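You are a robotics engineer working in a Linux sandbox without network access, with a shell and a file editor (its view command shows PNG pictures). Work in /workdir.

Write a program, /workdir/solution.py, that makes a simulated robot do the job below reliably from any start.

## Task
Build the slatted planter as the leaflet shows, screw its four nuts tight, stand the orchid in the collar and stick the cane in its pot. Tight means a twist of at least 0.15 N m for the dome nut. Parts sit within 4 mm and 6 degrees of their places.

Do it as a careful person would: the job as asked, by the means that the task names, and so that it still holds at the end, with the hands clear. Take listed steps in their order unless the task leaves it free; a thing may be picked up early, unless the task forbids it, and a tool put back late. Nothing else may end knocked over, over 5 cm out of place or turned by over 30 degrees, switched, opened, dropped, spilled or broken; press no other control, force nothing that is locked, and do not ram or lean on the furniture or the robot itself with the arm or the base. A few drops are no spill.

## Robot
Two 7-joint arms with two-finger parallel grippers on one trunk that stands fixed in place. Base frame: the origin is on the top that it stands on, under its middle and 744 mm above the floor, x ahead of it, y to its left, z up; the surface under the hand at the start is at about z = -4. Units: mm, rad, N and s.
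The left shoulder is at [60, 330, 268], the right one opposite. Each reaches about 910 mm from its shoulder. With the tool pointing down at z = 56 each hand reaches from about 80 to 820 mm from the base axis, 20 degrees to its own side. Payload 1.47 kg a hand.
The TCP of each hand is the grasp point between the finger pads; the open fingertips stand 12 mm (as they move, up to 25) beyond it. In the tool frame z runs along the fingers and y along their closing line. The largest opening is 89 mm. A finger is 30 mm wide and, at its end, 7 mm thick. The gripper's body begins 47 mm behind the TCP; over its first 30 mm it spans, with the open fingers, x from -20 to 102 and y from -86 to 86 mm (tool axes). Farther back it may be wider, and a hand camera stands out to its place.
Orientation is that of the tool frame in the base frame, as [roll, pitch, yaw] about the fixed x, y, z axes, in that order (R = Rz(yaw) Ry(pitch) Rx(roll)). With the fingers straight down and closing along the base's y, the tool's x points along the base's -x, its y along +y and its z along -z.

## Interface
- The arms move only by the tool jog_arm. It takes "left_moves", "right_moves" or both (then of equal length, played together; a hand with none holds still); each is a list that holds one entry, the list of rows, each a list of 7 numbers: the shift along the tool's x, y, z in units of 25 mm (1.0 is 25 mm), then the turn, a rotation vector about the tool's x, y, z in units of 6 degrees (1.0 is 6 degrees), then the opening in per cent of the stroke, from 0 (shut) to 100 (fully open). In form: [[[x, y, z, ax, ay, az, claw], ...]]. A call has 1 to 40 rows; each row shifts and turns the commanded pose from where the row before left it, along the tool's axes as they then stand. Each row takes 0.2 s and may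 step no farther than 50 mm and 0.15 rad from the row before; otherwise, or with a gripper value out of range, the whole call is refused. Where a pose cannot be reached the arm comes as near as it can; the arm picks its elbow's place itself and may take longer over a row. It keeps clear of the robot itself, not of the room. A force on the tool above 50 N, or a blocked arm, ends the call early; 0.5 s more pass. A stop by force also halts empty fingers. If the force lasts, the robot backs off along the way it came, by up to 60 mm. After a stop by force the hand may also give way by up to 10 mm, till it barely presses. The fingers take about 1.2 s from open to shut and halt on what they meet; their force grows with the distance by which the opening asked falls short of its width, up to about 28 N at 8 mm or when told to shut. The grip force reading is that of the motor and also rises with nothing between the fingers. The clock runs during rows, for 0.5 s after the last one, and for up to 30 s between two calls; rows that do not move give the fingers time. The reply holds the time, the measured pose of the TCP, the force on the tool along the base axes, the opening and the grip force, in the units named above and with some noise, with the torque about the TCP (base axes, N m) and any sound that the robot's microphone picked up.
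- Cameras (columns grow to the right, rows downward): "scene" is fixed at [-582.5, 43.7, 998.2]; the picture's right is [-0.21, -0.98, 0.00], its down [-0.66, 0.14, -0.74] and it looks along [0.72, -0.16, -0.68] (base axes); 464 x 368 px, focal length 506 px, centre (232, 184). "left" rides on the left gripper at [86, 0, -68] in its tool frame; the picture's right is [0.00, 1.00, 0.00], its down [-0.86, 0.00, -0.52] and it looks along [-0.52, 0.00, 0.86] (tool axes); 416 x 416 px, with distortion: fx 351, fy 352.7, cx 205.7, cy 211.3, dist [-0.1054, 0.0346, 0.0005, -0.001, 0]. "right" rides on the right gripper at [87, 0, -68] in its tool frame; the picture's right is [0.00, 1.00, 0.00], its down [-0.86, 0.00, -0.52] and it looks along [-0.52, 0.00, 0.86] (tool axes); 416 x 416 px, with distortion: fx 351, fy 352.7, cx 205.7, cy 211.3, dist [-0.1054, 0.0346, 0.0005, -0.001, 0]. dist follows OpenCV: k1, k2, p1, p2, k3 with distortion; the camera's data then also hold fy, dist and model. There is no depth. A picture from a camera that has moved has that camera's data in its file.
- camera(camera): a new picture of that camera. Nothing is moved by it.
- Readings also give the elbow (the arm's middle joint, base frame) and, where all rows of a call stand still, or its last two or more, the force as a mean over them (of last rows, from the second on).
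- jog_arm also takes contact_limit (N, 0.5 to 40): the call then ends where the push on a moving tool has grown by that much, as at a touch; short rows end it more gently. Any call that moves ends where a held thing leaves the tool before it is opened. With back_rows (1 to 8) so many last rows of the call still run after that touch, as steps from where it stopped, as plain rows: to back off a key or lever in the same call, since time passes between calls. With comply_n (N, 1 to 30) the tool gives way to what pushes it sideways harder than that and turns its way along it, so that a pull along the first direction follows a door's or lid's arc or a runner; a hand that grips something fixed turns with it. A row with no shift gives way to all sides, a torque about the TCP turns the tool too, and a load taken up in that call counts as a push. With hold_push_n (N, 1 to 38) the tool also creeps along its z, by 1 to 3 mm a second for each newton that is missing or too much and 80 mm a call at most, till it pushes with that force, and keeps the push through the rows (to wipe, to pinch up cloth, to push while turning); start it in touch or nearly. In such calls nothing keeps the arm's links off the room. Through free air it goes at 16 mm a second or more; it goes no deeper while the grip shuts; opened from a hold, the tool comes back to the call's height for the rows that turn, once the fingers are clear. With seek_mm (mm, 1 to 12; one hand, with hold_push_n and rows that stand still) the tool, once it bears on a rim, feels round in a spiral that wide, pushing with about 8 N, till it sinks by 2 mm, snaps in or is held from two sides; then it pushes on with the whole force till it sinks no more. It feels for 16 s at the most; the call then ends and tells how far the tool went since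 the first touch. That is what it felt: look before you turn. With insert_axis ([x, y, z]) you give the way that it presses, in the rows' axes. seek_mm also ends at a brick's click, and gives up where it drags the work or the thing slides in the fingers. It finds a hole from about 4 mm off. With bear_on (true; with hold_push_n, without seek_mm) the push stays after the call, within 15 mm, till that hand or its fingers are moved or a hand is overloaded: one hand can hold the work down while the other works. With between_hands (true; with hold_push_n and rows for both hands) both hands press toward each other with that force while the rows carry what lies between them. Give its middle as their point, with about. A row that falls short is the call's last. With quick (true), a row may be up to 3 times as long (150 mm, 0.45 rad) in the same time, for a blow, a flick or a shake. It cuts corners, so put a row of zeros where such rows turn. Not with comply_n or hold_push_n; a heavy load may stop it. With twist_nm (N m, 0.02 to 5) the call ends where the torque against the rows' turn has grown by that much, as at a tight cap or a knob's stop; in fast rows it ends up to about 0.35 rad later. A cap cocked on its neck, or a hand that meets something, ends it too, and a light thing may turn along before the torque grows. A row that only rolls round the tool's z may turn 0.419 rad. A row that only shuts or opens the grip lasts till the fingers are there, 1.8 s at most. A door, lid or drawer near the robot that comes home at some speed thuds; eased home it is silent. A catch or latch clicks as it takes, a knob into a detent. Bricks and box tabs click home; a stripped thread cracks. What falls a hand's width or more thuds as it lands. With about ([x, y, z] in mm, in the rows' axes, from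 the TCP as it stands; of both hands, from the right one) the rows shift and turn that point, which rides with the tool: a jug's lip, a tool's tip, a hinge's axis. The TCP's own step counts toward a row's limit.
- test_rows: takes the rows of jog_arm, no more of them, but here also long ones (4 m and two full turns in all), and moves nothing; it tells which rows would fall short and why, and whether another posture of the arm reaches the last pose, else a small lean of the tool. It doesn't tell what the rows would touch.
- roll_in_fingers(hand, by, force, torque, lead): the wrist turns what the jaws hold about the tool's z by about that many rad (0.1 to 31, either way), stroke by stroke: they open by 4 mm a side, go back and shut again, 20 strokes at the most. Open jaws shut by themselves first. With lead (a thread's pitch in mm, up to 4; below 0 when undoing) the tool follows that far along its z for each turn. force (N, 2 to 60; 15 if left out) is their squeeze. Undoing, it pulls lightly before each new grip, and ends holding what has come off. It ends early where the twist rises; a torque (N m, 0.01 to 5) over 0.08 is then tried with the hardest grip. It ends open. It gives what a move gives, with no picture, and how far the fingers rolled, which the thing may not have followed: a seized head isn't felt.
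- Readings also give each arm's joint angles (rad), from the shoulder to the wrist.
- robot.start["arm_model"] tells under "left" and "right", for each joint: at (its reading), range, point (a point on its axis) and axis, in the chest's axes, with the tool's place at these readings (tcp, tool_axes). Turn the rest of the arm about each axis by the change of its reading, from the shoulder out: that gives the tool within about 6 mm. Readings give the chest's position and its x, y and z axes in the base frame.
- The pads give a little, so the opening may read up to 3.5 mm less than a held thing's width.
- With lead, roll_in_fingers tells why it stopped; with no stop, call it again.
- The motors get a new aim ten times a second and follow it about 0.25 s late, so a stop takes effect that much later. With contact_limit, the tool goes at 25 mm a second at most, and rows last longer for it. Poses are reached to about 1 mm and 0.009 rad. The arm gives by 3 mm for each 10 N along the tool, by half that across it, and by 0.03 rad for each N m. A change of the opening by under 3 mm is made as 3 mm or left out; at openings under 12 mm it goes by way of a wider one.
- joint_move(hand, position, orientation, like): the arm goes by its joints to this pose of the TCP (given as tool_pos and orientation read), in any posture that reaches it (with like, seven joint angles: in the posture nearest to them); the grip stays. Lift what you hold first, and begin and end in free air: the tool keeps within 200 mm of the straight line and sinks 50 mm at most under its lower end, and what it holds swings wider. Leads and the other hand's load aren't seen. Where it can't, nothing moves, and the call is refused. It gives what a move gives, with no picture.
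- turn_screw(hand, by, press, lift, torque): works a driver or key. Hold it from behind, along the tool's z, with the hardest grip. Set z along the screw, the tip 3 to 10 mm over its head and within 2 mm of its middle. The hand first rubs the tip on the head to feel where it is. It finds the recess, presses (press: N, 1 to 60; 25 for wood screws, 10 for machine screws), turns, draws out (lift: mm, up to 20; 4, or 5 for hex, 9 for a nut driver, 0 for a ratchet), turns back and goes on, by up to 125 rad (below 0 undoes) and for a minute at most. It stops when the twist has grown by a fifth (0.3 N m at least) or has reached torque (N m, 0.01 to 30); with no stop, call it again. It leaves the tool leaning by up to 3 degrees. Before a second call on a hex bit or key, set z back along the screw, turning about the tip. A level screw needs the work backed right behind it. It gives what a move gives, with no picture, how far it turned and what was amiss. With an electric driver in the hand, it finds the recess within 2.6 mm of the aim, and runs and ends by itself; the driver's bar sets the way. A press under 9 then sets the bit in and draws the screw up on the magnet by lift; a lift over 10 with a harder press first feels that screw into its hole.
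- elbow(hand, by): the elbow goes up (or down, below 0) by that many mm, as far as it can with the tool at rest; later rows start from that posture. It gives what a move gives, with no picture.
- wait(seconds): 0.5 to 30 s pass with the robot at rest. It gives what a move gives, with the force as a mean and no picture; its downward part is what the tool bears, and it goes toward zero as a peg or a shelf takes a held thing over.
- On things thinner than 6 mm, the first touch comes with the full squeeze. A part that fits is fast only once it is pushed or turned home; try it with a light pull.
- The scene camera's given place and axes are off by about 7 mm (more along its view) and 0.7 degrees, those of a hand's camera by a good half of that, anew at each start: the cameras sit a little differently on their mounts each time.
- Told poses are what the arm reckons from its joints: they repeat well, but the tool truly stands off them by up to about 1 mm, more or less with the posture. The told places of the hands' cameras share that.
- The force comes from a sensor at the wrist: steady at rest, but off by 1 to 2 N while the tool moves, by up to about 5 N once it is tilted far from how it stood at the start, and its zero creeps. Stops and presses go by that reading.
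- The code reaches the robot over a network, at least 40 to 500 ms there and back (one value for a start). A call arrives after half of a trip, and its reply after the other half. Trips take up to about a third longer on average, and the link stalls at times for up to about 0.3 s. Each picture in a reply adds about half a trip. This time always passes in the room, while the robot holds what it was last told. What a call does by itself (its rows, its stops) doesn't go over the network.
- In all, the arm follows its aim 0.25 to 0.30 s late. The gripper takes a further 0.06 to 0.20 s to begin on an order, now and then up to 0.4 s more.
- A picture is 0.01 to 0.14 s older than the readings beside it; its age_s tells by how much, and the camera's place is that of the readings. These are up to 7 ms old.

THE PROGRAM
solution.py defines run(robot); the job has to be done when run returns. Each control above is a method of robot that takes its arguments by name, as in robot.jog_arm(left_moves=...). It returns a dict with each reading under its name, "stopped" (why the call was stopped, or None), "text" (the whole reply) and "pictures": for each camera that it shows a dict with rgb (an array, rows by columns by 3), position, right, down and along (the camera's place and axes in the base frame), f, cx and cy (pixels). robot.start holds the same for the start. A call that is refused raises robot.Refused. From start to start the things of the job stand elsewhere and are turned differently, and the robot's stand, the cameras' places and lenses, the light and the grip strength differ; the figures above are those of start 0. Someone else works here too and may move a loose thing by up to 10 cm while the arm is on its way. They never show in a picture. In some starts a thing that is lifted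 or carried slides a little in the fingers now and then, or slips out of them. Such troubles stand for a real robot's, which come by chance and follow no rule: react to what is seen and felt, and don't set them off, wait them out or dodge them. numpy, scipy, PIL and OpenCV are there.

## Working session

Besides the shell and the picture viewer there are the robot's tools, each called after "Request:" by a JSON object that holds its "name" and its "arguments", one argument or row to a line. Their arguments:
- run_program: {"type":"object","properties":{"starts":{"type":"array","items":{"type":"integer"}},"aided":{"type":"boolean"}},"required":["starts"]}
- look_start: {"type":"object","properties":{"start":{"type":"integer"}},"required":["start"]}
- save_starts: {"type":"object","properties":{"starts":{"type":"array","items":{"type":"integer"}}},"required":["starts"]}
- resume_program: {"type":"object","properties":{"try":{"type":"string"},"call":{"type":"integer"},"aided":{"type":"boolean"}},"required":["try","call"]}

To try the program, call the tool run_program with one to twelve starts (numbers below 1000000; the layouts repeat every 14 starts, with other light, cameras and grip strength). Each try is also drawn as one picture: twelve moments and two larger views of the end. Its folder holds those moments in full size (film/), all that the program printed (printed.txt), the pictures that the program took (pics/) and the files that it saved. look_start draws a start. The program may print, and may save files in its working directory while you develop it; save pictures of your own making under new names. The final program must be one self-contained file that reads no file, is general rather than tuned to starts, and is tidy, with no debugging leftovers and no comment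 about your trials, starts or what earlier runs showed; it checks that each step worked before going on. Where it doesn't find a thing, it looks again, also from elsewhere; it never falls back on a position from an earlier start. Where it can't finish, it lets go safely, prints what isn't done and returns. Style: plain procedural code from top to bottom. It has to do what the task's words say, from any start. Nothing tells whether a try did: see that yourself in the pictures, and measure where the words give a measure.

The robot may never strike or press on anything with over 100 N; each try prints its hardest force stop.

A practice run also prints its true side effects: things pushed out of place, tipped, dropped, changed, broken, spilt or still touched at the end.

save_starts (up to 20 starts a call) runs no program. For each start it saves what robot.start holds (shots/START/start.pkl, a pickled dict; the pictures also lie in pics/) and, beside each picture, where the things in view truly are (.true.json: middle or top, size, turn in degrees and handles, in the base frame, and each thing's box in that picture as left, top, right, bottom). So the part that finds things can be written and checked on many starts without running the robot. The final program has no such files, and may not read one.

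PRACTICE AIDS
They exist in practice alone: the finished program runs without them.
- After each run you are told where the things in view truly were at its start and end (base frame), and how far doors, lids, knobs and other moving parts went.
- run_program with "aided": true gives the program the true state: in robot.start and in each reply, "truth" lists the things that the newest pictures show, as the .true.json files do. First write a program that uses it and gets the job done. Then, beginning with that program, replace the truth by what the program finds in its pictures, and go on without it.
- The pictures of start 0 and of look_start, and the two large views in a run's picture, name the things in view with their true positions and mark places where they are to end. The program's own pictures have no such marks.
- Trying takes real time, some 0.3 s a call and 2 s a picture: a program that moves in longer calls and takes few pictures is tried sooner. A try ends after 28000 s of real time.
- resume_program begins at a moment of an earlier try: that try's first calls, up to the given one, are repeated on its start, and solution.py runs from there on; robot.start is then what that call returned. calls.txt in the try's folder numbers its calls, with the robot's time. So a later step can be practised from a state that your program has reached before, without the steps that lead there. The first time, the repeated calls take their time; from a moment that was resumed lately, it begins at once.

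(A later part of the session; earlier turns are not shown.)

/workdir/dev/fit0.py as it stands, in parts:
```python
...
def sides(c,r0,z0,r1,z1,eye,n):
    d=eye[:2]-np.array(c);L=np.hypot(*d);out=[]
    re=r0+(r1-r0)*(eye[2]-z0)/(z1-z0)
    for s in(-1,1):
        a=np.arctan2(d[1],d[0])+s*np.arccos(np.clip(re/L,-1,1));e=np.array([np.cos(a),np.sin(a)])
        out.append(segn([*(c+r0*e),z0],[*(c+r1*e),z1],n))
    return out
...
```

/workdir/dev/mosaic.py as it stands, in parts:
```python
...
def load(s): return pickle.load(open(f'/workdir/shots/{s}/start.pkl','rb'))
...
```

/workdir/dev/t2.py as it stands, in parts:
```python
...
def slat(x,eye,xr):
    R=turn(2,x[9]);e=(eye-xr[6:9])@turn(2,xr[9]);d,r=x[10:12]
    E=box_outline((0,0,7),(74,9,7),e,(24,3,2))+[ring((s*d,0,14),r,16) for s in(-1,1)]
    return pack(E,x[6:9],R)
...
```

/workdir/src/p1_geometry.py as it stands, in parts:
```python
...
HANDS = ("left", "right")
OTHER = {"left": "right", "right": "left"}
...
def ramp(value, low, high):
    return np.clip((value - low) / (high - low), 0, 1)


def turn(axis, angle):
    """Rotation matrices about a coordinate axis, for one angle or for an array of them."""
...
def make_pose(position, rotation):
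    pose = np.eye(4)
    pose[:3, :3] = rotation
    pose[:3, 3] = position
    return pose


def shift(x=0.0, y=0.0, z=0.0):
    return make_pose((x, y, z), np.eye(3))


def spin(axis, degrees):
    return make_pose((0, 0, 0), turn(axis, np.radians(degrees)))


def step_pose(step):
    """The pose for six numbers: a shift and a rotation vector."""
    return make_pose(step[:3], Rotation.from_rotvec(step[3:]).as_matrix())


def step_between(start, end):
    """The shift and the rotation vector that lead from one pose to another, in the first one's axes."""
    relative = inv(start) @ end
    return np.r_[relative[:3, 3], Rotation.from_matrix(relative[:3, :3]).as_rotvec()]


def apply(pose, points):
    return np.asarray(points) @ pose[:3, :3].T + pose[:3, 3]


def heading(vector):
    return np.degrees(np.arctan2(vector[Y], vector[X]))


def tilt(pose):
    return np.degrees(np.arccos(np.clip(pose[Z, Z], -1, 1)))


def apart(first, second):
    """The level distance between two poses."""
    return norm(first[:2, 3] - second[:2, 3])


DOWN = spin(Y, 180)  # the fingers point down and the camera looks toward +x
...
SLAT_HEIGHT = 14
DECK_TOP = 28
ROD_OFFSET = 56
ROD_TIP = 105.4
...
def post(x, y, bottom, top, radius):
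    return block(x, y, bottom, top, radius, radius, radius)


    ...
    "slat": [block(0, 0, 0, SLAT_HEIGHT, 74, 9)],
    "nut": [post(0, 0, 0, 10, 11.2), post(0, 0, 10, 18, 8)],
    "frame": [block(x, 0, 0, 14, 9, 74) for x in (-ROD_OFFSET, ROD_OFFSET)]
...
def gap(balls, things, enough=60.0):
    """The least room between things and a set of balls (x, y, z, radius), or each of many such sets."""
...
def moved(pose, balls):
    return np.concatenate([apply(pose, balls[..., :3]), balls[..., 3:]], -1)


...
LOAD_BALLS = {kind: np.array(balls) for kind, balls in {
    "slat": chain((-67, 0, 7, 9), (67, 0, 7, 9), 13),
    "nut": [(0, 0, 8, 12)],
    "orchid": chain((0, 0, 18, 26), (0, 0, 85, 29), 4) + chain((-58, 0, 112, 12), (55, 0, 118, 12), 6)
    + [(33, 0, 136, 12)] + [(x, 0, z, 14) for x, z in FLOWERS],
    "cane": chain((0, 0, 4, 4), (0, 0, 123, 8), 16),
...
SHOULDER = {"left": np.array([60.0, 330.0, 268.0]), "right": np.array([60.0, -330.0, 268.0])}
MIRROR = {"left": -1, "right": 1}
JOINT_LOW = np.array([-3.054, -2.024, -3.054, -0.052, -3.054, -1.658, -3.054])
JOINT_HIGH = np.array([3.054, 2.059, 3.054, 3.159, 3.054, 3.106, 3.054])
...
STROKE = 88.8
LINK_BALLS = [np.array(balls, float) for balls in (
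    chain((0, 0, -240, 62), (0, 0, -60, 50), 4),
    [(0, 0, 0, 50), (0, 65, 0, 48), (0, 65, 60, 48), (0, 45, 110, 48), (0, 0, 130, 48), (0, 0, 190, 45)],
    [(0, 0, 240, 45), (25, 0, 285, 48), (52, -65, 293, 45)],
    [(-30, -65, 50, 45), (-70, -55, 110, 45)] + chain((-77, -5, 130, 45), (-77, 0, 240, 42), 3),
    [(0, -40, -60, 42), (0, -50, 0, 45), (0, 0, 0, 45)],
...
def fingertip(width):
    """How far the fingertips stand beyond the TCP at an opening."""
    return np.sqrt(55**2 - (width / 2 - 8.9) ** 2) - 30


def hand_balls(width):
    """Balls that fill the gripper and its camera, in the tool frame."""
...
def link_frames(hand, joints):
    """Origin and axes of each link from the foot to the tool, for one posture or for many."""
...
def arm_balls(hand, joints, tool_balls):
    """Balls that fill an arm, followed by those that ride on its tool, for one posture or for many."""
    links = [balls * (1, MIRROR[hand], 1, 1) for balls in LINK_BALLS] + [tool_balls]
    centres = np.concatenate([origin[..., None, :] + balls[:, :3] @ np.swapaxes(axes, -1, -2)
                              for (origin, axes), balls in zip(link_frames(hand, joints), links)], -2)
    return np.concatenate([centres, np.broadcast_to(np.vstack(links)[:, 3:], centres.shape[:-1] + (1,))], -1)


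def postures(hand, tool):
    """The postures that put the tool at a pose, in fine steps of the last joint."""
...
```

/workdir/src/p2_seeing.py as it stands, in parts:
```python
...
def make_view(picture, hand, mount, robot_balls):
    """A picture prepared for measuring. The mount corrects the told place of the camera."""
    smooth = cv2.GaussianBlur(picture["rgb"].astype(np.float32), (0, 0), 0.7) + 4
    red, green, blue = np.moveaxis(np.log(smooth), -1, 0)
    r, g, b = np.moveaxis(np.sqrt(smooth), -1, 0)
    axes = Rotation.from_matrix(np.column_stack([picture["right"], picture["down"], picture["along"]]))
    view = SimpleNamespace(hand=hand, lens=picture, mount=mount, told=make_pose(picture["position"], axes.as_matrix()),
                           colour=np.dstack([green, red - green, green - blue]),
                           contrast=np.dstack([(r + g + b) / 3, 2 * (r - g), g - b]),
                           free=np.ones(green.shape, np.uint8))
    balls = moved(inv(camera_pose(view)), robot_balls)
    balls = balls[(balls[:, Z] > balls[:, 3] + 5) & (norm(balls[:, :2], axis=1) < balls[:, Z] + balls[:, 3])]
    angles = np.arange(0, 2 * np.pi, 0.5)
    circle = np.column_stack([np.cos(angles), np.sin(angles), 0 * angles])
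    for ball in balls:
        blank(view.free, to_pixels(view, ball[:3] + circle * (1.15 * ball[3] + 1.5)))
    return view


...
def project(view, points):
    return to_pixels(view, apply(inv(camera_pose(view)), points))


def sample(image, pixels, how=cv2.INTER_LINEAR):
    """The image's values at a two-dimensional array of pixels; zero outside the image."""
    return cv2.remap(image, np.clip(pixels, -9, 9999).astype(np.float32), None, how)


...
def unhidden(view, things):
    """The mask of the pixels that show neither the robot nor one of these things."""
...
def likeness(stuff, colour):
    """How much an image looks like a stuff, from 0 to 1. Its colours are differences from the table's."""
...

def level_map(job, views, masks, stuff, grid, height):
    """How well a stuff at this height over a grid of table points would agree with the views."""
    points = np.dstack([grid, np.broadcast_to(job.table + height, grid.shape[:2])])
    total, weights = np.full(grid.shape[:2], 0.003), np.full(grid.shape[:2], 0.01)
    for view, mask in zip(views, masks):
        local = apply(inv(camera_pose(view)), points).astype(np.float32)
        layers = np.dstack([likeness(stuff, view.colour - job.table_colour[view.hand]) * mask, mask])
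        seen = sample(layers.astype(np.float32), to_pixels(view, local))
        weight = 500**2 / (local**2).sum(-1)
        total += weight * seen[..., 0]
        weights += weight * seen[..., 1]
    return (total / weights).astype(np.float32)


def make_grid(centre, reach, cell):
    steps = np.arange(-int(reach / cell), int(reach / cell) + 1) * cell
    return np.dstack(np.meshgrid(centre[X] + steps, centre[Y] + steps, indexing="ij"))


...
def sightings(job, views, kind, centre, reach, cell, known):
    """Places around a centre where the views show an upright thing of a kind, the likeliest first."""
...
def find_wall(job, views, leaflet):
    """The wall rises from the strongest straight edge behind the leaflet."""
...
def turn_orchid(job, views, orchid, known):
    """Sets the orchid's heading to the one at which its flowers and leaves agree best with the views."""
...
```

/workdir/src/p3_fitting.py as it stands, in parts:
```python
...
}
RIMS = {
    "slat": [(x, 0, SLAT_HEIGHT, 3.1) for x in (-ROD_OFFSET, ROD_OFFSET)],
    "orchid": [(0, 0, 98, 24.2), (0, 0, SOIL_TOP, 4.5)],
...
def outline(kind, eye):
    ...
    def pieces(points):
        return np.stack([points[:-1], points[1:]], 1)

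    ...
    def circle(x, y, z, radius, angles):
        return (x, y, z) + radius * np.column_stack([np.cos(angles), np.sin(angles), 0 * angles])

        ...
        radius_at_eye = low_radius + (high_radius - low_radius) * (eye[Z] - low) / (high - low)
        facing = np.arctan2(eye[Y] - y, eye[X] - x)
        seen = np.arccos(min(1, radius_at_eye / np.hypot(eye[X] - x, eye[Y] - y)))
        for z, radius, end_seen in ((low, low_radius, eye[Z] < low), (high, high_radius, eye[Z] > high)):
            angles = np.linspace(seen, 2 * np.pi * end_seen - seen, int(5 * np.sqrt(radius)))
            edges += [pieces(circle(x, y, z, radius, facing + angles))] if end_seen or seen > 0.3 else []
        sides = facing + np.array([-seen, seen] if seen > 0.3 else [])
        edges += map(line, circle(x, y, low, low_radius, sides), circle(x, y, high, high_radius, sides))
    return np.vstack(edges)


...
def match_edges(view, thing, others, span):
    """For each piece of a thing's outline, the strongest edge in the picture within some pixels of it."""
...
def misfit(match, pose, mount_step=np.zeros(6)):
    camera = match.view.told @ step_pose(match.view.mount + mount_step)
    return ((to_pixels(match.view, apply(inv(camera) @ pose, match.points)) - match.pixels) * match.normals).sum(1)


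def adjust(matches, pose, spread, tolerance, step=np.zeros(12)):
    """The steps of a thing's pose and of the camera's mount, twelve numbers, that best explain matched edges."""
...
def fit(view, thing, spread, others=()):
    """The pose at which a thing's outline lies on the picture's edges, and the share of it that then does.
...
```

View /workdir/dev/v.png

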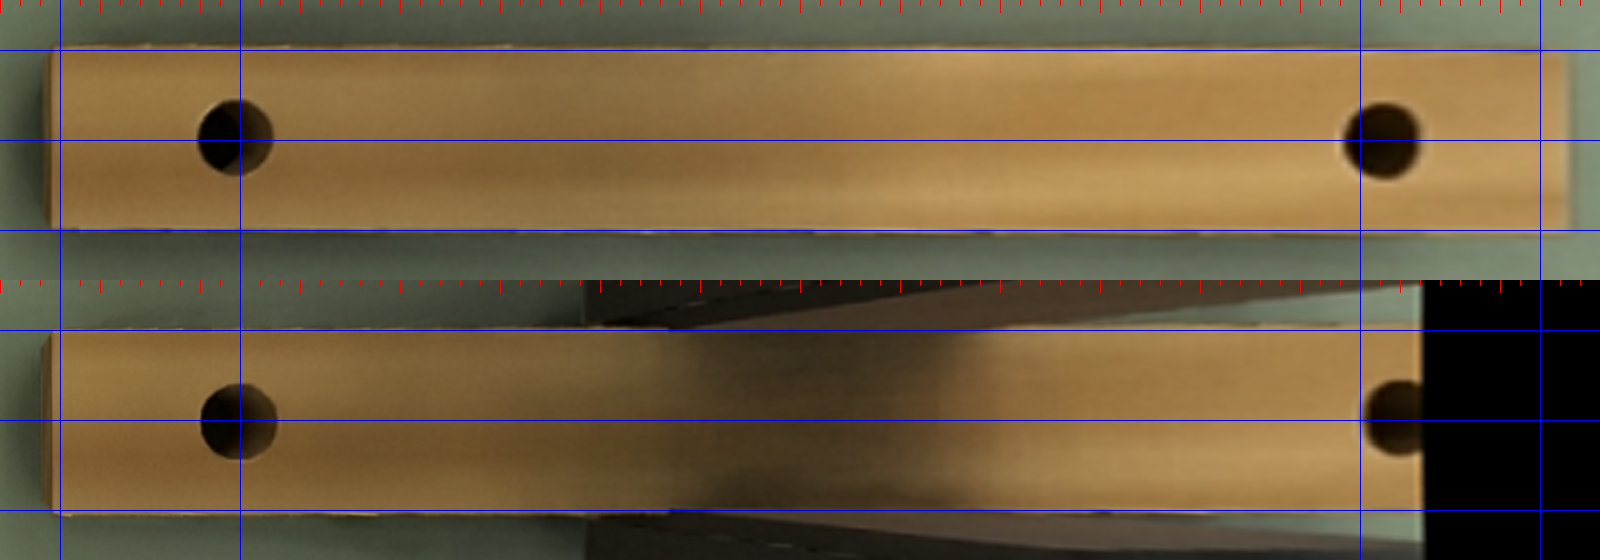

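```bash
cd /workdir/src && python3 - <<'E'
s=open('p3_fitting.py').read()
s=s.replace('(x, 0, SLAT_HEIGHT, 3.1)','(x, 0, SLAT_HEIGHT, 3.75)')
s=s.replace('''    return np.vstack(edges)
''','''    if kind == "nut":
        toward = (eye - DOME_MIDDLE) / DOME_RADII
        axes = spin(Z, heading(toward))[:3, :3] @ turn(Y, np.arccos(toward[Z] / norm(toward)))
        rim = circle(0, 0, 1 / norm(toward), 1, np.linspace(0, 2 * np.pi, 60)) @ axes.T
        edges.append(pieces(DOME_MIDDLE + DOME_RADII * rim[rim[:, Z] > 0.1]))
    return np.vstack(edges)
''',1)
s=s.replace('''RIMS = {''','''DOME_MIDDLE, DOME_RADII = np.array([0, 0, 10.0]), np.array([10.5, 10.5, 8.0])
RIMS = {''')
open('p3_fitting.py','w').write(s)
s=open('p2_seeing.py').read()
s=s.replace("r, g, b = np.moveaxis(np.sqrt(smooth), -1, 0)","r, g, b = np.moveaxis(smooth, -1, 0) / np.sqrt(4 * cv2.GaussianBlur(smooth.mean(2), (0, 0), 12))")
s=s.replace('''def level_map(''','''def tint(job, view):
    """A view's colours as differences from the table's, whatever the exposure."""
    colour = view.colour - job.table_colour[view.hand]
    table = (likeness("table", colour) > 0.5) & (view.free > 0)
    return colour - np.float32((np.median(colour[table, 0]) if table.mean() > 0.05 else 0, 0, 0))


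def level_map(''')
s=s.replace("likeness(stuff, view.colour - job.table_colour[view.hand])","likeness(stuff, tint(job, view))")
open('p2_seeing.py','w').write(s)
s=open('p1_geometry.py').read()
s=s.replace('post(0, 0, 10, 18, 8)','post(0, 0, 10, 14, 9.3), post(0, 0, 14, 17, 5.5)')
open('p1_geometry.py','w').write(s)
E
cat > p4_moving.py <<'E'
# ---------------------------------------------------------------- moving

def tool_pose(job, hand):
    axes = Rotation.from_euler("xyz", job.reading[hand + "_orientation"]).as_matrix()
    return make_pose(job.reading[hand + "_tool_pos"], axes)


def joints(job, hand):
    return np.array(job.reading[hand + "_joint angles"])


def opening(job, hand):
    return job.reading[hand + "_width"]


def look(job, hand):
    picture = job.robot.camera(camera=hand)["pictures"][hand]
    balls = np.vstack([arm_balls(each, joints(job, each), hand_balls(opening(job, each))) for each in HANDS])
    return make_view(picture, hand, job.mount[hand], balls)


def glide(job, hand, goal, pace=25.0, **options):
    """Moves the tool straight to a pose, by so many mm a row. Returns why it stopped short, if it did."""
    step = step_between(job.aim[hand], goal)
    count = int(max(norm(step[:3]) / pace, norm(step[3:]) / 0.1)) + 1
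    rows = [[*step[:3] / count / 25 @ step_pose(step * row / count)[:3, :3], *np.degrees(step[3:]) / count / 6,
             job.claw[hand]] for row in range(count)]
    for first in range(0, count, 40):
        job.reading = job.robot.jog_arm(**{hand + "_moves": [np.array(rows[first:first + 40]).tolist()]}, **options)
        if job.reading["stopped"]:
            break
    arrived = not job.reading["stopped"] and norm(step_between(tool_pose(job, hand), goal)[:3]) < 3
    job.aim[hand] = goal if arrived else tool_pose(job, hand)
    return None if arrived else job.reading["stopped"] or "the arm fell short"


def must_glide(job, hand, goal, pace=25.0, **options):
    stopped = glide(job, hand, goal, pace, **options)
    if stopped:
        raise RuntimeError(stopped)


def settle(job, hand, goal, tolerance):
    """The joints move in small steps, so the tool comes down anew till it reads close enough to the goal."""
    for _ in range(6):
        error = goal[:3, 3] - tool_pose(job, hand)[:3, 3]
        if norm(error[:2]) < tolerance:
            return
        aim = shift(*0.7 * error[:2]) @ job.aim[hand]
        must_glide(job, hand, shift(z=4) @ aim)
        must_glide(job, hand, aim)


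def set_fingers(job, hand, width):
    """Drives the fingers toward an opening and returns the one that they come to."""
    claw = 100 * min(width / STROKE, 1)
    if claw != job.claw[hand]:
        job.claw[hand] = claw
        job.reading = job.robot.jog_arm(**{hand + "_moves": [[[0, 0, 0, 0, 0, 0, claw]] * 2]})
    return opening(job, hand)


def built_things(job):
    return [{"kind": kind, "pose": job.frame["pose"] @ place} for kind, place in job.built]


def obstacles(job, without=None):
    fixed = [{"kind": "table", "pose": shift(z=job.table)}, {"kind": "trunk", "pose": shift()}]
    return [thing for thing in fixed + job.things + built_things(job) if thing is not without]


def gap_between(balls, others):
    distance = norm(balls[..., :, None, :3] - others[..., None, :, :3], axis=-1)
    return (distance - balls[..., :, None, 3] - others[..., None, :, 3]).min((-1, -2))


def arm_gap(job, hand, many_joints, tool_balls, things):
    """For each posture, the least room between the arm and the things, the other arm or its own shoulder."""
    balls = arm_balls(hand, many_joints, tool_balls)
    other = arm_balls(OTHER[hand], joints(job, OTHER[hand]), np.array([(0, 0, -60, 115.0), (0, 0, -160, 60)]))
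    foot, shoulder, _, forearm = np.cumsum([len(link) for link in LINK_BALLS[:4]])
    return np.min([gap(balls[:, foot:], things), gap_between(balls[:, foot:], other),
                   gap_between(balls[:, forearm:], balls[:, :shoulder])], 0)


def best_posture(job, hand, pose, things, near=None):
    """The cost and the joint angles of the easiest posture for a pose that leaves the arm's links room."""
    options = postures(hand, pose)
    if near is not None:
        options = options[abs(options - near).max(1) < 0.9]
    cramped = ramp(np.minimum(options - JOINT_LOW, JOINT_HIGH - options), 0.35, 0.0)
    cost = options**2 @ (0.03, 0, 0.4, 0, 0.15, 0, 0.02) + 2 * (cramped**2).sum(1)
    if near is not None:
        cost += ((options - near) ** 2).sum(1)
    easiest = np.argsort(cost)[:40]
    if not len(easiest):
        return np.inf, None
    room = arm_gap(job, hand, options[easiest], np.empty((0, 4)), things)
    cost = np.where(room > 8, cost[easiest] + 3 * ramp(room, 50, 0) ** 2, np.inf)
    return cost.min(), options[easiest[cost.argmin()]]


def carried_balls(job, hand):
    balls = hand_balls(opening(job, hand))
    if job.hold and job.hold.hand == hand:
        balls = np.vstack([balls, moved(inv(job.hold.grasp), LOAD_BALLS[job.hold.thing["kind"]])])
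    return balls


def posture_pose(hand, posture):
    return make_pose(*link_frames(hand, posture)[-1])


def plan_route(job, hand, goal):
    """Postures that lead the arm clear of everything to a goal posture: straight, else over higher ones."""
    start, balls, things = joints(job, hand), carried_balls(job, hand), obstacles(job)
    needed = min(20, arm_gap(job, hand, np.array([start, goal]), balls, things).min() - 2)

    def raised(posture, height):
        pose = posture_pose(hand, posture)
        outward = pose[:2, 3] - SHOULDER[hand][:2]
        inward = outward * (np.clip(norm(outward), 300, 600) / norm(outward) - 1)
        options = np.vstack([postures(hand, shift(*share * inward, max(0, height - pose[Z, 3])) @ pose)
                             for share in (0, 0.5, 1)])
        return [options[norm(options - posture, axis=1).argmin()]] if len(options) and height > pose[Z, 3] else []

    def routes():
        yield [goal]
        for height in (200, 280, 360, 440):
            first, middle, last = (raised(posture, height) for posture in (start, (start + goal) / 2, goal))
            yield from (via + [goal] for via in (first, last, middle, first + last, first + middle + last) if via)

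    for route in routes():
        path = np.vstack([np.linspace(a, b, int(abs(b - a) @ (25, 25, 15, 15, 10, 10, 4)) + 2)
                          for a, b in zip([start] + route, route)])
        if arm_gap(job, hand, path, balls, things).min() > needed:
            return route
    raise RuntimeError(f"the {hand} arm has no clear way")


def travel(job, hand, goal):
    """Takes the arm to a posture."""
    for posture in plan_route(job, hand, goal):
        pose = posture_pose(hand, posture)
        angles = Rotation.from_matrix(pose[:3, :3]).as_euler("xyz")
        job.reading = job.robot.joint_move(hand=hand, position=pose[:3, 3].tolist(), orientation=angles.tolist(),
                                           like=posture.tolist())
        job.aim[hand] = tool_pose(job, hand) if job.reading["stopped"] else pose
        job.parked.discard(hand)
        if job.reading["stopped"]:
            raise RuntimeError(job.reading["stopped"])


def free_posture(job, hand, pose):
    """The cost and the joint angles of a posture in free air."""
    things = obstacles(job)
    cost, posture = best_posture(job, hand, pose, things)
    clear = cost < np.inf and arm_gap(job, hand, posture[None], carried_balls(job, hand), things)[0] > 15
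    return (cost, posture) if clear else (np.inf, None)


def park(job, hand):
    """Swings an arm up and as far out of the other's way as the room lets it."""
    if hand not in job.parked:
        options = []
        for outward, reach in product(range(-15, 76, 15), (330, 420)):
            pose = shift(*SHOULDER[hand][:2], 430) @ spin(Z, -MIRROR[hand] * outward) @ shift(reach) @ spin(X, 180)
            cost, posture = free_posture(job, hand, pose)
            options.append((cost - outward / 100, posture))
        cost, posture = min(options, key=lambda option: option[0])
        if cost < np.inf:
            travel(job, hand, posture)
        job.parked.add(hand)


E
cat > p5_survey.py <<'E'
# ---------------------------------------------------------------- looking round

# How many there are of each kind, and the cell size of the maps in which they are sought.
STOCK = {"leaflet": (1, 8), "frame": (1, 4), "holder": (1, 4), "orchid": (1, 4), "slat": (10, 3), "nut": (4, 3)}
STATIONS = [(330, 0), (330, -560), (330, 560), (560, -250), (560, 250), (640, -450), (640, 450), (20, -680), (20, 680)]
ON_TABLE = (2, 2, 1, 0.1, 0.1, 2)


def of_kind(job, kind):
    return [thing for thing in job.things if thing["kind"] == kind]


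def missing(job, kind):
    return STOCK[kind][0] - len(of_kind(job, kind)) - sum(built == kind for built, _ in job.built)


def screens(job, without=None):
    """The things that may hide others."""
    return [thing for thing in obstacles(job, without) if thing["kind"] != "table"]


def views_from(job, hand, poses):
    """Takes a picture from each of these tool poses that the arm can get to."""
    for pose in poses:
        cost, posture = free_posture(job, hand, pose)
        if cost < np.inf:
            try:
                travel(job, hand, posture)
            except (RuntimeError, job.robot.Refused):
                continue
            yield look(job, hand)


def sweep(job, hand, place, height=430):
    """Views all round a place, taken by turning the wrist above it."""
    outward = heading(place[:2] - SHOULDER[hand][:2])
    way = MIRROR[hand] * np.copysign(1, joints(job, hand)[6])
    return list(views_from(job, hand, [shift(*place[:2], height) @ spin(Z, outward + way * degrees) @ DOWN
                                       for degrees in range(30, 360, 60)]))


def viewpoints(job, hand, point, distance, count):
    """Easy tool poses from which the camera faces a point, each as unlike the ones before as can be."""
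    stand_off = shift(0.517 * distance - 86, 0, 68 - 0.856 * distance)
    poses = [shift(*point) @ spin(Z, degrees) @ spin(Y, lean) @ DOWN @ stand_off
             for degrees in range(0, 360, 30) for lean in (-12, 12, 36, 60, 75)]
    costs = np.array([free_posture(job, hand, pose)[0] + tilt(pose @ DOWN) / 60 for pose in poses])
    novelty = np.full(len(poses), 2.0)
    for _ in range(min(count, np.sum(costs < np.inf))):
        best = np.argmax(novelty - 0.5 * costs)
        costs[best] = np.inf
        novelty = np.minimum(novelty, [norm(step_between(pose, poses[best])[3:]) for pose in poses])
        yield poses[best]


def is_pale(job, views, slat):
    top = apply(slat["pose"], np.linspace((-45, 0, 0), (45, 0, 0), 19)[None])[..., :2]
    masks = [view.free for view in views]
    pale, dark = (level_map(job, views, masks, stuff, top, SLAT_HEIGHT).mean() for stuff in ("pale", "dark"))
    return bool(pale > dark)


def add_sighted(job, views, kinds):
    """Adds to the known things those of these kinds that are missing and that the views show."""
    for kind in kinds:
        if missing(job, kind) > 0:
            found = sightings(job, views, kind, np.array([250, 0]), 950, STOCK[kind][1], screens(job))
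            found = [thing for thing in found if all(apart(thing["pose"], empty) > 15 for empty in job.empty)]
            for thing in found[:missing(job, kind)]:
                if kind == "leaflet":
                    job.things.append(find_wall(job, views, thing))
                elif kind == "frame":
                    job.frame = thing
                elif kind == "holder" and not of_kind(job, "cane"):
                    job.things.append({"kind": "cane", "pose": thing["pose"] @ shift(z=4)})
                elif kind == "orchid":
                    turn_orchid(job, views, thing, screens(job))
                elif kind == "slat":
                    thing["pale"] = is_pale(job, views, thing)
                job.things.append(thing)


def search(job, kinds, views, first=()):
    """Looks from one station after another till nothing of these kinds is missing."""
    add_sighted(job, views, kinds if views else [])
    for place in [*first, *STATIONS]:
        if not any(missing(job, kind) for kind in kinds):
            return
        hand = min(HANDS, key=lambda each: abs(norm(place - SHOULDER[each][:2]) - 430))
        park(job, OTHER[hand])
        set_fingers(job, hand, STROKE)
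        fresh = sweep(job, hand, np.array(place), 380)
        views += fresh
        add_sighted(job, views, kinds if fresh else [])


def calibrate(job, hand):
    """Finds how the camera truly sits on a hand, and the table's height, from unlike views of the frame."""
    park(job, OTHER[hand])
    frame, matches = job.frame, []
    others = screens(job, frame)
    for view in views_from(job, hand, list(viewpoints(job, hand, apply(frame["pose"], (0, 0, 40)), 300, 7))):
        for seen in sightings(job, [view], "frame", frame["pose"][:2, 3], 130, 2, [])[:1]:
            for spread in ((3, 3, 5, 0.5, 0.5, 1.5), (1, 1, 2, 0.5, 0.5, 0.5)):
                seen["pose"], share = fit(view, seen, spread, others)
            if seen["pose"][:3, X] @ frame["pose"][:3, X] < 0:
                seen["pose"] = seen["pose"] @ spin(Z, 180)
            if share > 0.6:
                matches.append(match_edges(view, seen, others, 2))
                frame["pose"] = seen["pose"]
    if len(matches) < 3:
        raise RuntimeError(f"the {hand} camera did not see the frame well")
    step = np.zeros(12)
    for tolerance in (20, 2, 0.5):
        step = adjust(matches, frame["pose"], np.repeat((10, 0.02, 5, 0.01), 3), tolerance, step)
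    pose = frame["pose"] @ step_pose(step[:6])
    if max(np.median(abs(misfit(match, pose, step[6:]))) for match in matches) > 1:
        raise RuntimeError("the views of the frame do not agree")
    job.mount[hand] += step[6:]
    job.table = pose[Z, 3]
    frame["pose"] = shift(*pose[:3, 3]) @ spin(Z, heading(pose[:3, X]))


def survey(job):
    """Finds the room and the parts, and calibrates both hands' cameras."""
    job.things, views = [], []
    for hand in HANDS:
        set_fingers(job, hand, STROKE)
        glide(job, hand, shift(z=430 - job.aim[hand][Z, 3]) @ job.aim[hand])
    for hand in sorted(HANDS, key=lambda each: abs(job.aim[each][Y, 3])):
        own = sweep(job, hand, np.minimum(job.aim[hand][:2, 3], (470 if views else 400, np.inf)))
        patch = np.dstack([make_grid((300, 0), 150, 6) * (1, 2.2), np.zeros((51, 51))])
        colours = [sample(view.colour, project(view, patch))[sample(view.free, project(view, patch)) > 0] for view in own]
        if not sum(map(len, colours)):
            park(job, hand)
            raise RuntimeError(f"the {hand} camera did not see the table")
        job.table_colour[hand] = np.median(np.vstack(colours), 0)
        views += own
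        job.things = []
        add_sighted(job, views, ["leaflet"])
    add_sighted(job, views, ["frame", "holder", "orchid"])
    search(job, ["frame"], views)
    if missing(job, "frame"):
        raise RuntimeError("the frame was not found")
    for hand in sorted(HANDS, key=lambda each: -norm(job.frame["pose"][:3, 3] - SHOULDER[each])):
        calibrate(job, hand)
    job.things = [job.frame]
    search(job, STOCK, views)


def locate(job, view, thing):
    """Measures a thing on the table anew, also if it has been moved. Tells whether the view shows it."""
    others = screens(job, thing)
    for reach in (0, 25, 130):
        seen = sightings(job, [view], thing["kind"], thing["pose"][:2, 3], reach, 2, others) if reach else [thing]
        for guess in seen[:3]:
            if thing["kind"] == "orchid":
                turn_orchid(job, [view], guess, others)
            elif thing["kind"] == "nut":
                guess["pose"][:3, :3] = thing["pose"][:3, :3]
            elif guess["pose"][:3, X] @ thing["pose"][:3, X] < 0:
                guess["pose"] = guess["pose"] @ spin(Z, 180)
            pose, share = fit(view, guess, ON_TABLE, others)
            if share > 0.62:
                round_one = thing["kind"] in ("nut", "orchid")
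                thing["pose"] = shift(*pose[:3, 3]) @ spin(Z, heading((guess["pose"] if round_one else pose)[:3, X]))
                return True
    return False


def relocate(job, hand, thing):
    """Measures a thing from where the hand is, else from other sides. Tells whether it was found."""
    if locate(job, look(job, hand), thing):
        return True
    poses = viewpoints(job, hand, thing["pose"][:3, 3], 380, 3)
    return any(locate(job, view, thing) for view in views_from(job, hand, poses))


E
cat > p6_handling.py <<'E'
# ---------------------------------------------------------------- taking and bringing things

def pinch(point, degrees, lean, width, spare, cost=0.0):
    """A way to hold a thing: the middle of the fingertips at a point of it, the tool turned and leaning."""
    grasp = spin(Z, degrees) @ shift(*point) @ spin(Y, lean) @ DOWN @ shift(z=-fingertip(width))
    return SimpleNamespace(grasp=grasp, width=width, open=width + 2 * spare, cost=cost + abs(lean) / 25)


def low_pinch(offset, degrees, lean, width, cost=0.0):
    """A pinch whose lowest corner stays just over the table."""
    return pinch((offset, 0, 2.8 + 16 * np.sin(np.radians(abs(lean)))), degrees, lean, width, 7, cost)


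PINCHES = {
    "slat": [low_pinch(offset, degrees, lean, 18, abs(offset - 9) / 20)
             for offset in (9, 22, -8) for degrees in (0, 180) for lean in (0, 15, 30, 45, -15)],
    "nut": [low_pinch(0, degrees, 0, 22) for degrees in range(0, 360, 15)],
}
BACK_OFF = 85


def crowding(balls, things):
    """The cost of coming near things; it is infinite where one would be touched."""
    gaps = np.array([gap(balls, [thing], 30.0) for thing in things])
    return np.inf if gaps.min() < 1 else 1.5 * np.sum(ramp(gaps, 30, 0) ** 3)


def stance(job, hand, pose, width, rise, things):
    """The cost of working at a tool pose, and the postures for standing back from it and for standing over it."""
    cost, posture = best_posture(job, hand, pose, things)
    if cost < np.inf:
        fingers = hand_balls(width)
        cost += crowding(np.vstack([moved(pose @ shift(z=-back), fingers) for back in (0, 15, 35, 60, BACK_OFF)]), things)
        cost += 0 if arm_gap(job, hand, posture[None], fingers, [])[0] > 12 else np.inf
    if cost == np.inf:
        return np.inf, None, None
    back_cost, back = best_posture(job, hand, pose @ shift(z=-BACK_OFF), things, posture)
    over_cost, over = best_posture(job, hand, shift(z=rise) @ pose, things, posture)
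    return cost + 0.2 * (back_cost + over_cost), back, over


def lift_for(thing):
    return 55 if thing["kind"] == "cane" else 45


def ways_to_take(job, things):
    """Each hand and pinch with which one of these things can be taken up, the cheapest first."""
    ways = []
    for thing, hand in product(things, HANDS):
        around = obstacles(job, None if thing["kind"] == "orchid" else thing)
        for way in PINCHES[thing["kind"]]:
            cost, back, _ = stance(job, hand, thing["pose"] @ way.grasp, way.open, lift_for(thing), around)
            if cost < np.inf:
                cost += way.cost + 0.2 * (hand in job.parked) + job.failures.count((id(thing), hand, id(way)))
                ways.append(SimpleNamespace(thing=thing, hand=hand, way=way, grasp=way.grasp, back=back, cost=cost))
    return sorted(ways, key=lambda hold: hold.cost)


def best_place(job, hold, places, rise):
    """The cost of the easiest of these places for a held thing, that place, and the posture over it."""
    around = obstacles(job, hold.thing)
    stances = [stance(job, hold.hand, place @ hold.grasp, hold.way.open, rise, around) for place in places]
    best = np.argmin([cost for cost, _, _ in stances])
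    return stances[best][0], places[best], stances[best][2]


def best_hold(job, holds, places, rise):
    """The cost and the hold that is best for both taking up and setting down at one of these places."""
    best, least_placing = (np.inf, None), np.inf
    for hold in holds:
        if best[1] and hold.cost + 0.5 * least_placing >= best[0]:
            break
        placing = best_place(job, hold, places, rise)[0]
        least_placing = min(least_placing, placing)
        if hold.cost + placing < best[0]:
            best = hold.cost + placing, hold
    return best


def free_spots(job, thing):
    """Poses on the table where a thing can stand with room around it, those in easy reach of both arms first."""
    around = screens(job, thing)
    spots = [shift(x, y, job.table) @ spin(Z, degrees) for x in range(200, 601, 40) for y in range(-400, 401, 40)
             for degrees in range(0, {"slat": 180, "orchid": 360}.get(thing["kind"], 1), 45)]
    room = gap(np.array([moved(spot, LOAD_BALLS[thing["kind"]]) for spot in spots]), around)
    awkward = [norm(spot[:2, 3] - (350, 0)) - 8 * space for spot, space in zip(spots, room)]
    return [spots[index] for index in np.argsort(awkward) if room[index] > 20]


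def held_thing(job):
    return dict(job.hold.thing, pose=tool_pose(job, job.hold.hand) @ inv(job.hold.grasp))


def take(job, hold):
    """Looks closely at a thing, takes it and lifts it. Tells False if it lies elsewhere than planned."""
    hand, thing, way = hold.hand, hold.thing, hold.way
    planned, was_pale = thing["pose"], thing.get("pale")
    park(job, OTHER[hand])
    set_fingers(job, hand, max(way.open, 60))
    travel(job, hand, hold.back)
    if not relocate(job, hand, thing):
        job.things = [other for other in job.things if other is not thing]
        raise RuntimeError(f"the {thing['kind']} is not where it was seen")
    pose = thing["pose"] @ hold.grasp
    change = step_between(job.aim[hand], pose @ shift(z=-BACK_OFF))
    if norm(change[:3]) > 7 or norm(change[3:]) > 0.1:
        return False
    set_fingers(job, hand, way.open)
    must_glide(job, hand, pose @ shift(z=-30))
    must_glide(job, hand, pose, 3, contact_limit=5)
    settle(job, hand, pose, 0.35 if thing["kind"] == "nut" else 1.0)
    if abs(set_fingers(job, hand, 0) - way.width) > 3:
        raise RuntimeError(f"the fingers did not close on the {thing['kind']}")
    hold.grasp = inv(thing["pose"]) @ tool_pose(job, hand)
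    job.hold, job.things = hold, [other for other in job.things if other is not thing]
    must_glide(job, hand, shift(z=lift_for(thing)) @ job.aim[hand], 12)
    return True


def let_go(job):
    hold, job.hold = job.hold, None
    set_fingers(job, hold.hand, hold.way.open)
    must_glide(job, hold.hand, job.aim[hold.hand] @ shift(z=-BACK_OFF), 15)


def set_down(job, spots):
    """Stands the held thing on the table at the easiest of these spots."""
    hold = job.hold
    cost, spot, over = best_place(job, hold, spots, 45)
    if cost == np.inf:
        raise RuntimeError(f"there is no room to set the {hold.thing['kind']} down")
    travel(job, hold.hand, over)
    must_glide(job, hold.hand, shift(z=12) @ spot @ hold.grasp, 10)
    glide(job, hold.hand, shift(z=-3) @ spot @ hold.grasp, 1.2, contact_limit=3)
    hold.thing["pose"] = spot
    job.things.append(hold.thing)
    let_go(job)


def fetch(job, kind, places, rise, pale=None):
    """Takes a thing of a kind and brings it over the easiest of some places on the frame, which it returns.

    Where no hand can do both, the thing is first set down somewhere from where one can.
    """
    for _ in range(8):
        if not any(thing.get("pale") == pale for thing in of_kind(job, kind)):
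            search(job, [kind], [])
        holds = ways_to_take(job, [thing for thing in of_kind(job, kind) if thing.get("pale") == pale])
        if not holds:
            raise RuntimeError(f"no {kind} is within reach")
        targets = [job.frame["pose"] @ place for place in places]
        cost, hold = best_hold(job, holds, targets, rise)
        halt = None
        if cost > 6:
            for spot in free_spots(job, holds[0].thing)[:40:4]:
                first, first_hold = best_hold(job, holds, [spot], 45)
                if first < cost:
                    second = best_hold(job, ways_to_take(job, [dict(first_hold.thing, pose=spot)]), targets, rise)[0]
                    if first + second + 1 < cost:
                        cost, hold, halt = first + second + 1, first_hold, spot
        if not hold:
            raise RuntimeError(f"no hand can bring a {kind} to its place")
        job.failures.append((id(hold.thing), hold.hand, id(hold.way)))
        taken = take(job, hold)
        if taken and halt is None:
            _, target, over = best_place(job, hold, targets, rise)
            travel(job, hold.hand, over)
            return inv(job.frame["pose"]) @ target
        if taken:
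            set_down(job, [halt])
        job.failures.pop()
    raise RuntimeError(f"the {kind} could not be fetched")


E
cat > p7_job.py <<'E'
# ---------------------------------------------------------------- the steps of the job

def measure_slat(job):
    """Measures in one picture how the slat sits in the fingers and where the frame stands."""
    hold = job.hold
    view = look(job, hold.hand)
    pose, share = fit(view, held_thing(job), (3, 0.6, 2, 0.3, 3, 0.4))
    if share < 0.6:
        raise RuntimeError("the slat does not show in the fingers")
    hold.grasp = inv(pose) @ tool_pose(job, hold.hand)
    view.free = unhidden(view, [held_thing(job)])
    if not locate(job, view, job.frame):
        raise RuntimeError("the frame does not show")


def lay_slat(job, layer, side):
    """Threads a slat over two rods. The even layers are dark and lie across the deck's boards."""
    bottom = DECK_TOP + layer * SLAT_HEIGHT
    place = spin(Z, 90 * (layer % 2 == 0)) @ shift(0, side * ROD_OFFSET, bottom)
    over_tips = ROD_TIP - bottom
    place = fetch(job, "slat", [place, place @ spin(Z, 180)], over_tips + 28, pale=layer % 2 == 1)
    hand = job.hold.hand
    for attempt in range(9):
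        measure_slat(job)
        feeler = spin(Z, 137 * attempt) @ shift(0.3 * np.sqrt(attempt))
        seat = shift(*feeler[:2, 3]) @ job.frame["pose"] @ place @ job.hold.grasp
        must_glide(job, hand, shift(z=over_tips + 4) @ seat, 10)
        if not glide(job, hand, shift(z=over_tips - 12) @ seat, 1.2, contact_limit=3):
            glide(job, hand, shift(z=4) @ seat, 4, contact_limit=5) or glide(job, hand, shift(z=0.3) @ seat, 1.2, contact_limit=3)
        if job.aim[hand][Z, 3] - seat[Z, 3] < 2.5:
            job.built.append(("slat", place))
            let_go(job)
            return
        must_glide(job, hand, shift(z=seat[Z, 3] + over_tips + 12 - job.aim[hand][Z, 3]) @ job.aim[hand], 5)
    raise RuntimeError("the slat does not go over the rods")


def begin(robot):
    job = SimpleNamespace(robot=robot, reading=robot.start, table=-4.0, table_colour={}, things=[], built=[],
                          frame=None, hold=None, parked=set(), empty=[], failures=[],
                          mount={hand: np.zeros(6) for hand in HANDS}, claw=dict.fromkeys(HANDS, 100))
    job.aim = {hand: tool_pose(job, hand) for hand in HANDS}
    return job


def list_steps():
    steps = [("finding the parts", survey, ())]
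    steps += [(f"a slat of layer {layer + 1}", lay_slat, (layer, side)) for layer in range(5) for side in (-1, 1)]
    return steps


def run(robot):
    job = begin(robot)
    for name, step, arguments in list_steps():
        step(job, *arguments)
E
cat > /workdir/dev/debug.py <<'E'


# ======== DEV HOOKS ========
import pickle as _pk, time as _tm, base64 as _b64, zlib as _zl
np.set_printoptions(precision=2,suppress=True,linewidth=220)
_G={'n':0,'t0':_tm.time()}
def _sb(a,b):
    s=step_between(a,b);return np.r_[s[:3],np.degrees(s[3:])]
def _ps(p): return '(%.1f %.1f %.1f h%.1f t%.1f)'%(*p[:3,3],heading(p[:3,0]),tilt(p))
class _R:
    def __init__(s,r): s.r=r;s.start=r.start;s.Refused=r.Refused
    def __getattr__(s,k):
        def f(**kw):
            try: r=getattr(s.r,k)(**kw)
            except s.r.Refused as e: print('  REFUSED',k,{a:np.round(b,2) if a!='hand' else b for a,b in kw.items() if 'moves' not in a},e);raise
            _G['n']+=1;n=_G['n']
            h=kw.get('hand') or ('left' if 'left_moves' in kw else 'right')
            if k=='camera':
                j=_G['job'];p=r['pictures'][kw['camera']]
                _pk.dump(dict(pictures=r['pictures'],truth=r.get('truth'),read={a:b for a,b in j.reading.items() if a!='pictures'},job=_state(j)),open('v%04d.pkl'%n,'wb'));print('  #%d pic'%n)
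            elif h+'_tool_pos' in r:
                print('  #%d %.0fs %s %s'%(n,r['time_s'],k[:5],h[0]),np.array(r[h+'_tool_pos']),'F',r[h+'_ft_force'],'w',r[h+'_width'],r[h+'_finger_force'],'q',np.array(r[h+'_joint angles']) if k=='joint_move' else '',{a:b for a,b in kw.items() if a not in('hand','position','orientation','like') and 'moves' not in a} or '','STOP '+r['stopped'] if r['stopped'] else '',{a:b for a,b in r.items() if not a.startswith(('left_','right_','chest')) and a not in('text','stopped','time_s','truth','pictures')} or '')
            if 'truth' in r: _G['truth']=r['truth']
            return r
        return f
def _state(j): return {k:v for k,v in vars(j).items() if k not in('robot','reading')}
def _trace(name,show):
    f=globals()[name]
    def g(*a,**k):
        t=_tm.process_time();r=f(*a,**k);m=show(r,*a,**k)
        if m: print(' ',name,m,'[%.1fs]'%(_tm.process_time()-t))
        return r
    globals()[name]=g
_trace('fit',lambda r,v,t,*a,**k:'%s %s d%s share %.2f'%(t['kind'],_ps(r[0]),_sb(t['pose'],r[0]),r[1]))
_trace('sightings',lambda r,j,v,kind,*a,**k:kind+' '+' '.join('%.2f(%d,%d,%d)'%(t['score'],*t['pose'][:2,3],heading(t['pose'][:3,0])) for t in r[:12]))
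_trace('calibrate',lambda r,j,h:'%s %s %s frame %s'%(h,j.mount[h][:3],np.degrees(j.mount[h][3:]),_ps(j.frame['pose'])))
_trace('glide',lambda r,j,h,g,*a,**k:'err %s %s'%(tool_pose(j,h)[:3,3]-g[:3,3],_sb(g,tool_pose(j,h))[3:]))
_trace('travel',lambda r,j,h,g,*a,**k:'err %s'%(tool_pose(j,h)[:3,3]-j.aim[h][:3,3]))
_trace('best_hold',lambda r,*a,**k:'%.2f %s %s pick %.2f grasp %s'%(r[0],r[1].hand,_ps(r[1].thing['pose']),r[1].cost,_ps(r[1].grasp@DOWN)) if r[1] else 'none')
_begin,_list=begin,list_steps
def begin(robot):
    j=_G['job']=_begin(_R(robot))
    if _RESUME: vars(j).update(_pk.loads(_zl.decompress(_b64.b64decode(_RESUME[0]))));_G['n']=_RESUME[2]
    return j
def list_steps():
    def wrapped(i,name,step):
        def g(j,*a):
            print('STEP',i,name,'call',_G['n'],'real %.0fs'%(_tm.time()-_G['t0']))
            if i not in _G: _G[i]=1;_pk.dump((_state(j),_G['n']),open('state%02d.pkl'%i,'wb'))
            step(j,*a)
            _G[i+1]=1;_pk.dump((_state(j),_G['n']),open('state%02d.pkl'%(i+1),'wb'))
        return g
    L=[(n,wrapped(i,n,s),a) for i,(n,s,a) in enumerate(_list())]
    return [x for i,x in enumerate(L) if i>=(_RESUME[1] if _RESUME else 0) and (_ONLY is None or i in _ONLY)]
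_run=run
def run(robot):
    import traceback
    try: _run(robot)
    except Exception: print('CRASH',traceback.format_exc())
    print('END real %.0fs calls %d'%(_tm.time()-_G['t0'],_G['n']));print(' '*2500)
E
cat > /workdir/dev/build.py <<'E'
# build.py final | dev [only=python-list] [resume=RUN:STEP] [extra=file]
import sys,glob,pickle,base64,zlib
src=''.join(open(f).read() for f in sorted(glob.glob('/workdir/src/p*.py')))
if sys.argv[1]!='final':
    o=dict(a.split('=',1) for a in sys.argv[2:]);res=None
    if 'resume' in o:
        run,step=o['resume'].split(':');st,n=pickle.load(open(f'/workdir/runs/{run}/state{int(step):02d}.pkl','rb'))
        res=(base64.b64encode(zlib.compress(pickle.dumps(st))).decode(),int(step),n);print('resume',run,'call',n)
    if 'extra' in o: src+='\n'+open(o['extra']).read()
    src+=f"\n_ONLY={o.get('only')}\n_RESUME={res!r}\n"+open('/workdir/dev/debug.py').read()
compile(src,'s','exec');open('/workdir/solution.py','w').write(src);print(len(src.splitlines()),'lines')
E
cd /workdir && python3 dev/build.py dev 'only=[0,1,2,3]'
```

```text
1231 lines
```

Request:
{"name": "run_program", "arguments": {
  "starts": [1],
  "aided": true
}}

```text
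start 1: the program ran to its end; ended at 236 s after 90 calls; force stops 0; side effects: slat is still touched; picture: runs/009_start1/film.png
truly, at the start (base frame, mm): planter frame middle [314.0, -157.0, 44.0], turned -119.0 degrees; dark slat middle [97.0, -132.0, -2.0], turned -144.0 degrees; dark slat middle [129.0, -2.0, -2.0], turned -45.0 degrees; pale slat middle [231.0, -279.0, -2.0], turned -4.0 degrees; pale slat middle [313.0, -338.0, -2.0], turned 164.0 degrees; dark slat middle [302.0, 144.0, -2.0], turned -41.0 degrees; dark slat middle [445.0, 304.0, -2.0], turned -74.0 degrees; dark slat middle [534.0, 129.0, -2.0], turned -131.0 degrees; dark slat middle [277.0, 233.0, -2.0], turned 170.0 degrees; potted orchid middle [387.0, -462.0, 94.0], turned 167.0 degrees; orchid cane middle [163.0, -530.0, 60.0], turned -65.0 degrees; dome nut middle [354.0, -20.0, 0.0], turned 7.0 degrees; dome nut middle [161.0, 217.0, 0.0], turned 11.0 degrees; dome nut middle [392.0, 55.0, 0.0], turned 137.0 degrees; leaflet middle [566.0, -182.0, 124.0], turned -92.0 degrees
truly, at the end (base frame, mm): planter frame middle [315.0, -157.0, 44.0], turned -119.0 degrees; dark slat middle [97.0, -132.0, -2.0], turned -144.0 degrees; dark slat middle [129.0, -2.0, -2.0], turned -45.0 degrees; pale slat middle [231.0, -279.0, -2.0], turned -4.0 degrees; pale slat middle [313.0, -338.0, -2.0], turned 164.0 degrees; dark slat middle [288.0, -206.0, 115.0], turned 151.0 degrees; dark slat middle [445.0, 304.0, -2.0], turned -74.0 degrees; pale slat middle [380.0, -582.0, -2.0], turned 9.0 degrees; pale slat middle [219.0, -430.0, -2.0], turned -6.0 degrees; dark slat middle [342.0, -108.0, 24.0], turned 151.0 degrees; dark slat middle [277.0, 233.0, -2.0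], turned 170.0 degrees; potted orchid middle [387.0, -462.0, 94.0], turned 167.0 degrees; orchid cane middle [163.0, -530.0, 60.0], turned -65.0 degrees; dome nut middle [354.0, -20.0, 0.0], turned 7.0 degrees; dome nut middle [191.0, 329.0, 0.0], turned -88.0 degrees; dome nut middle [161.0, 217.0, 0.0], turned 11.0 degrees
```

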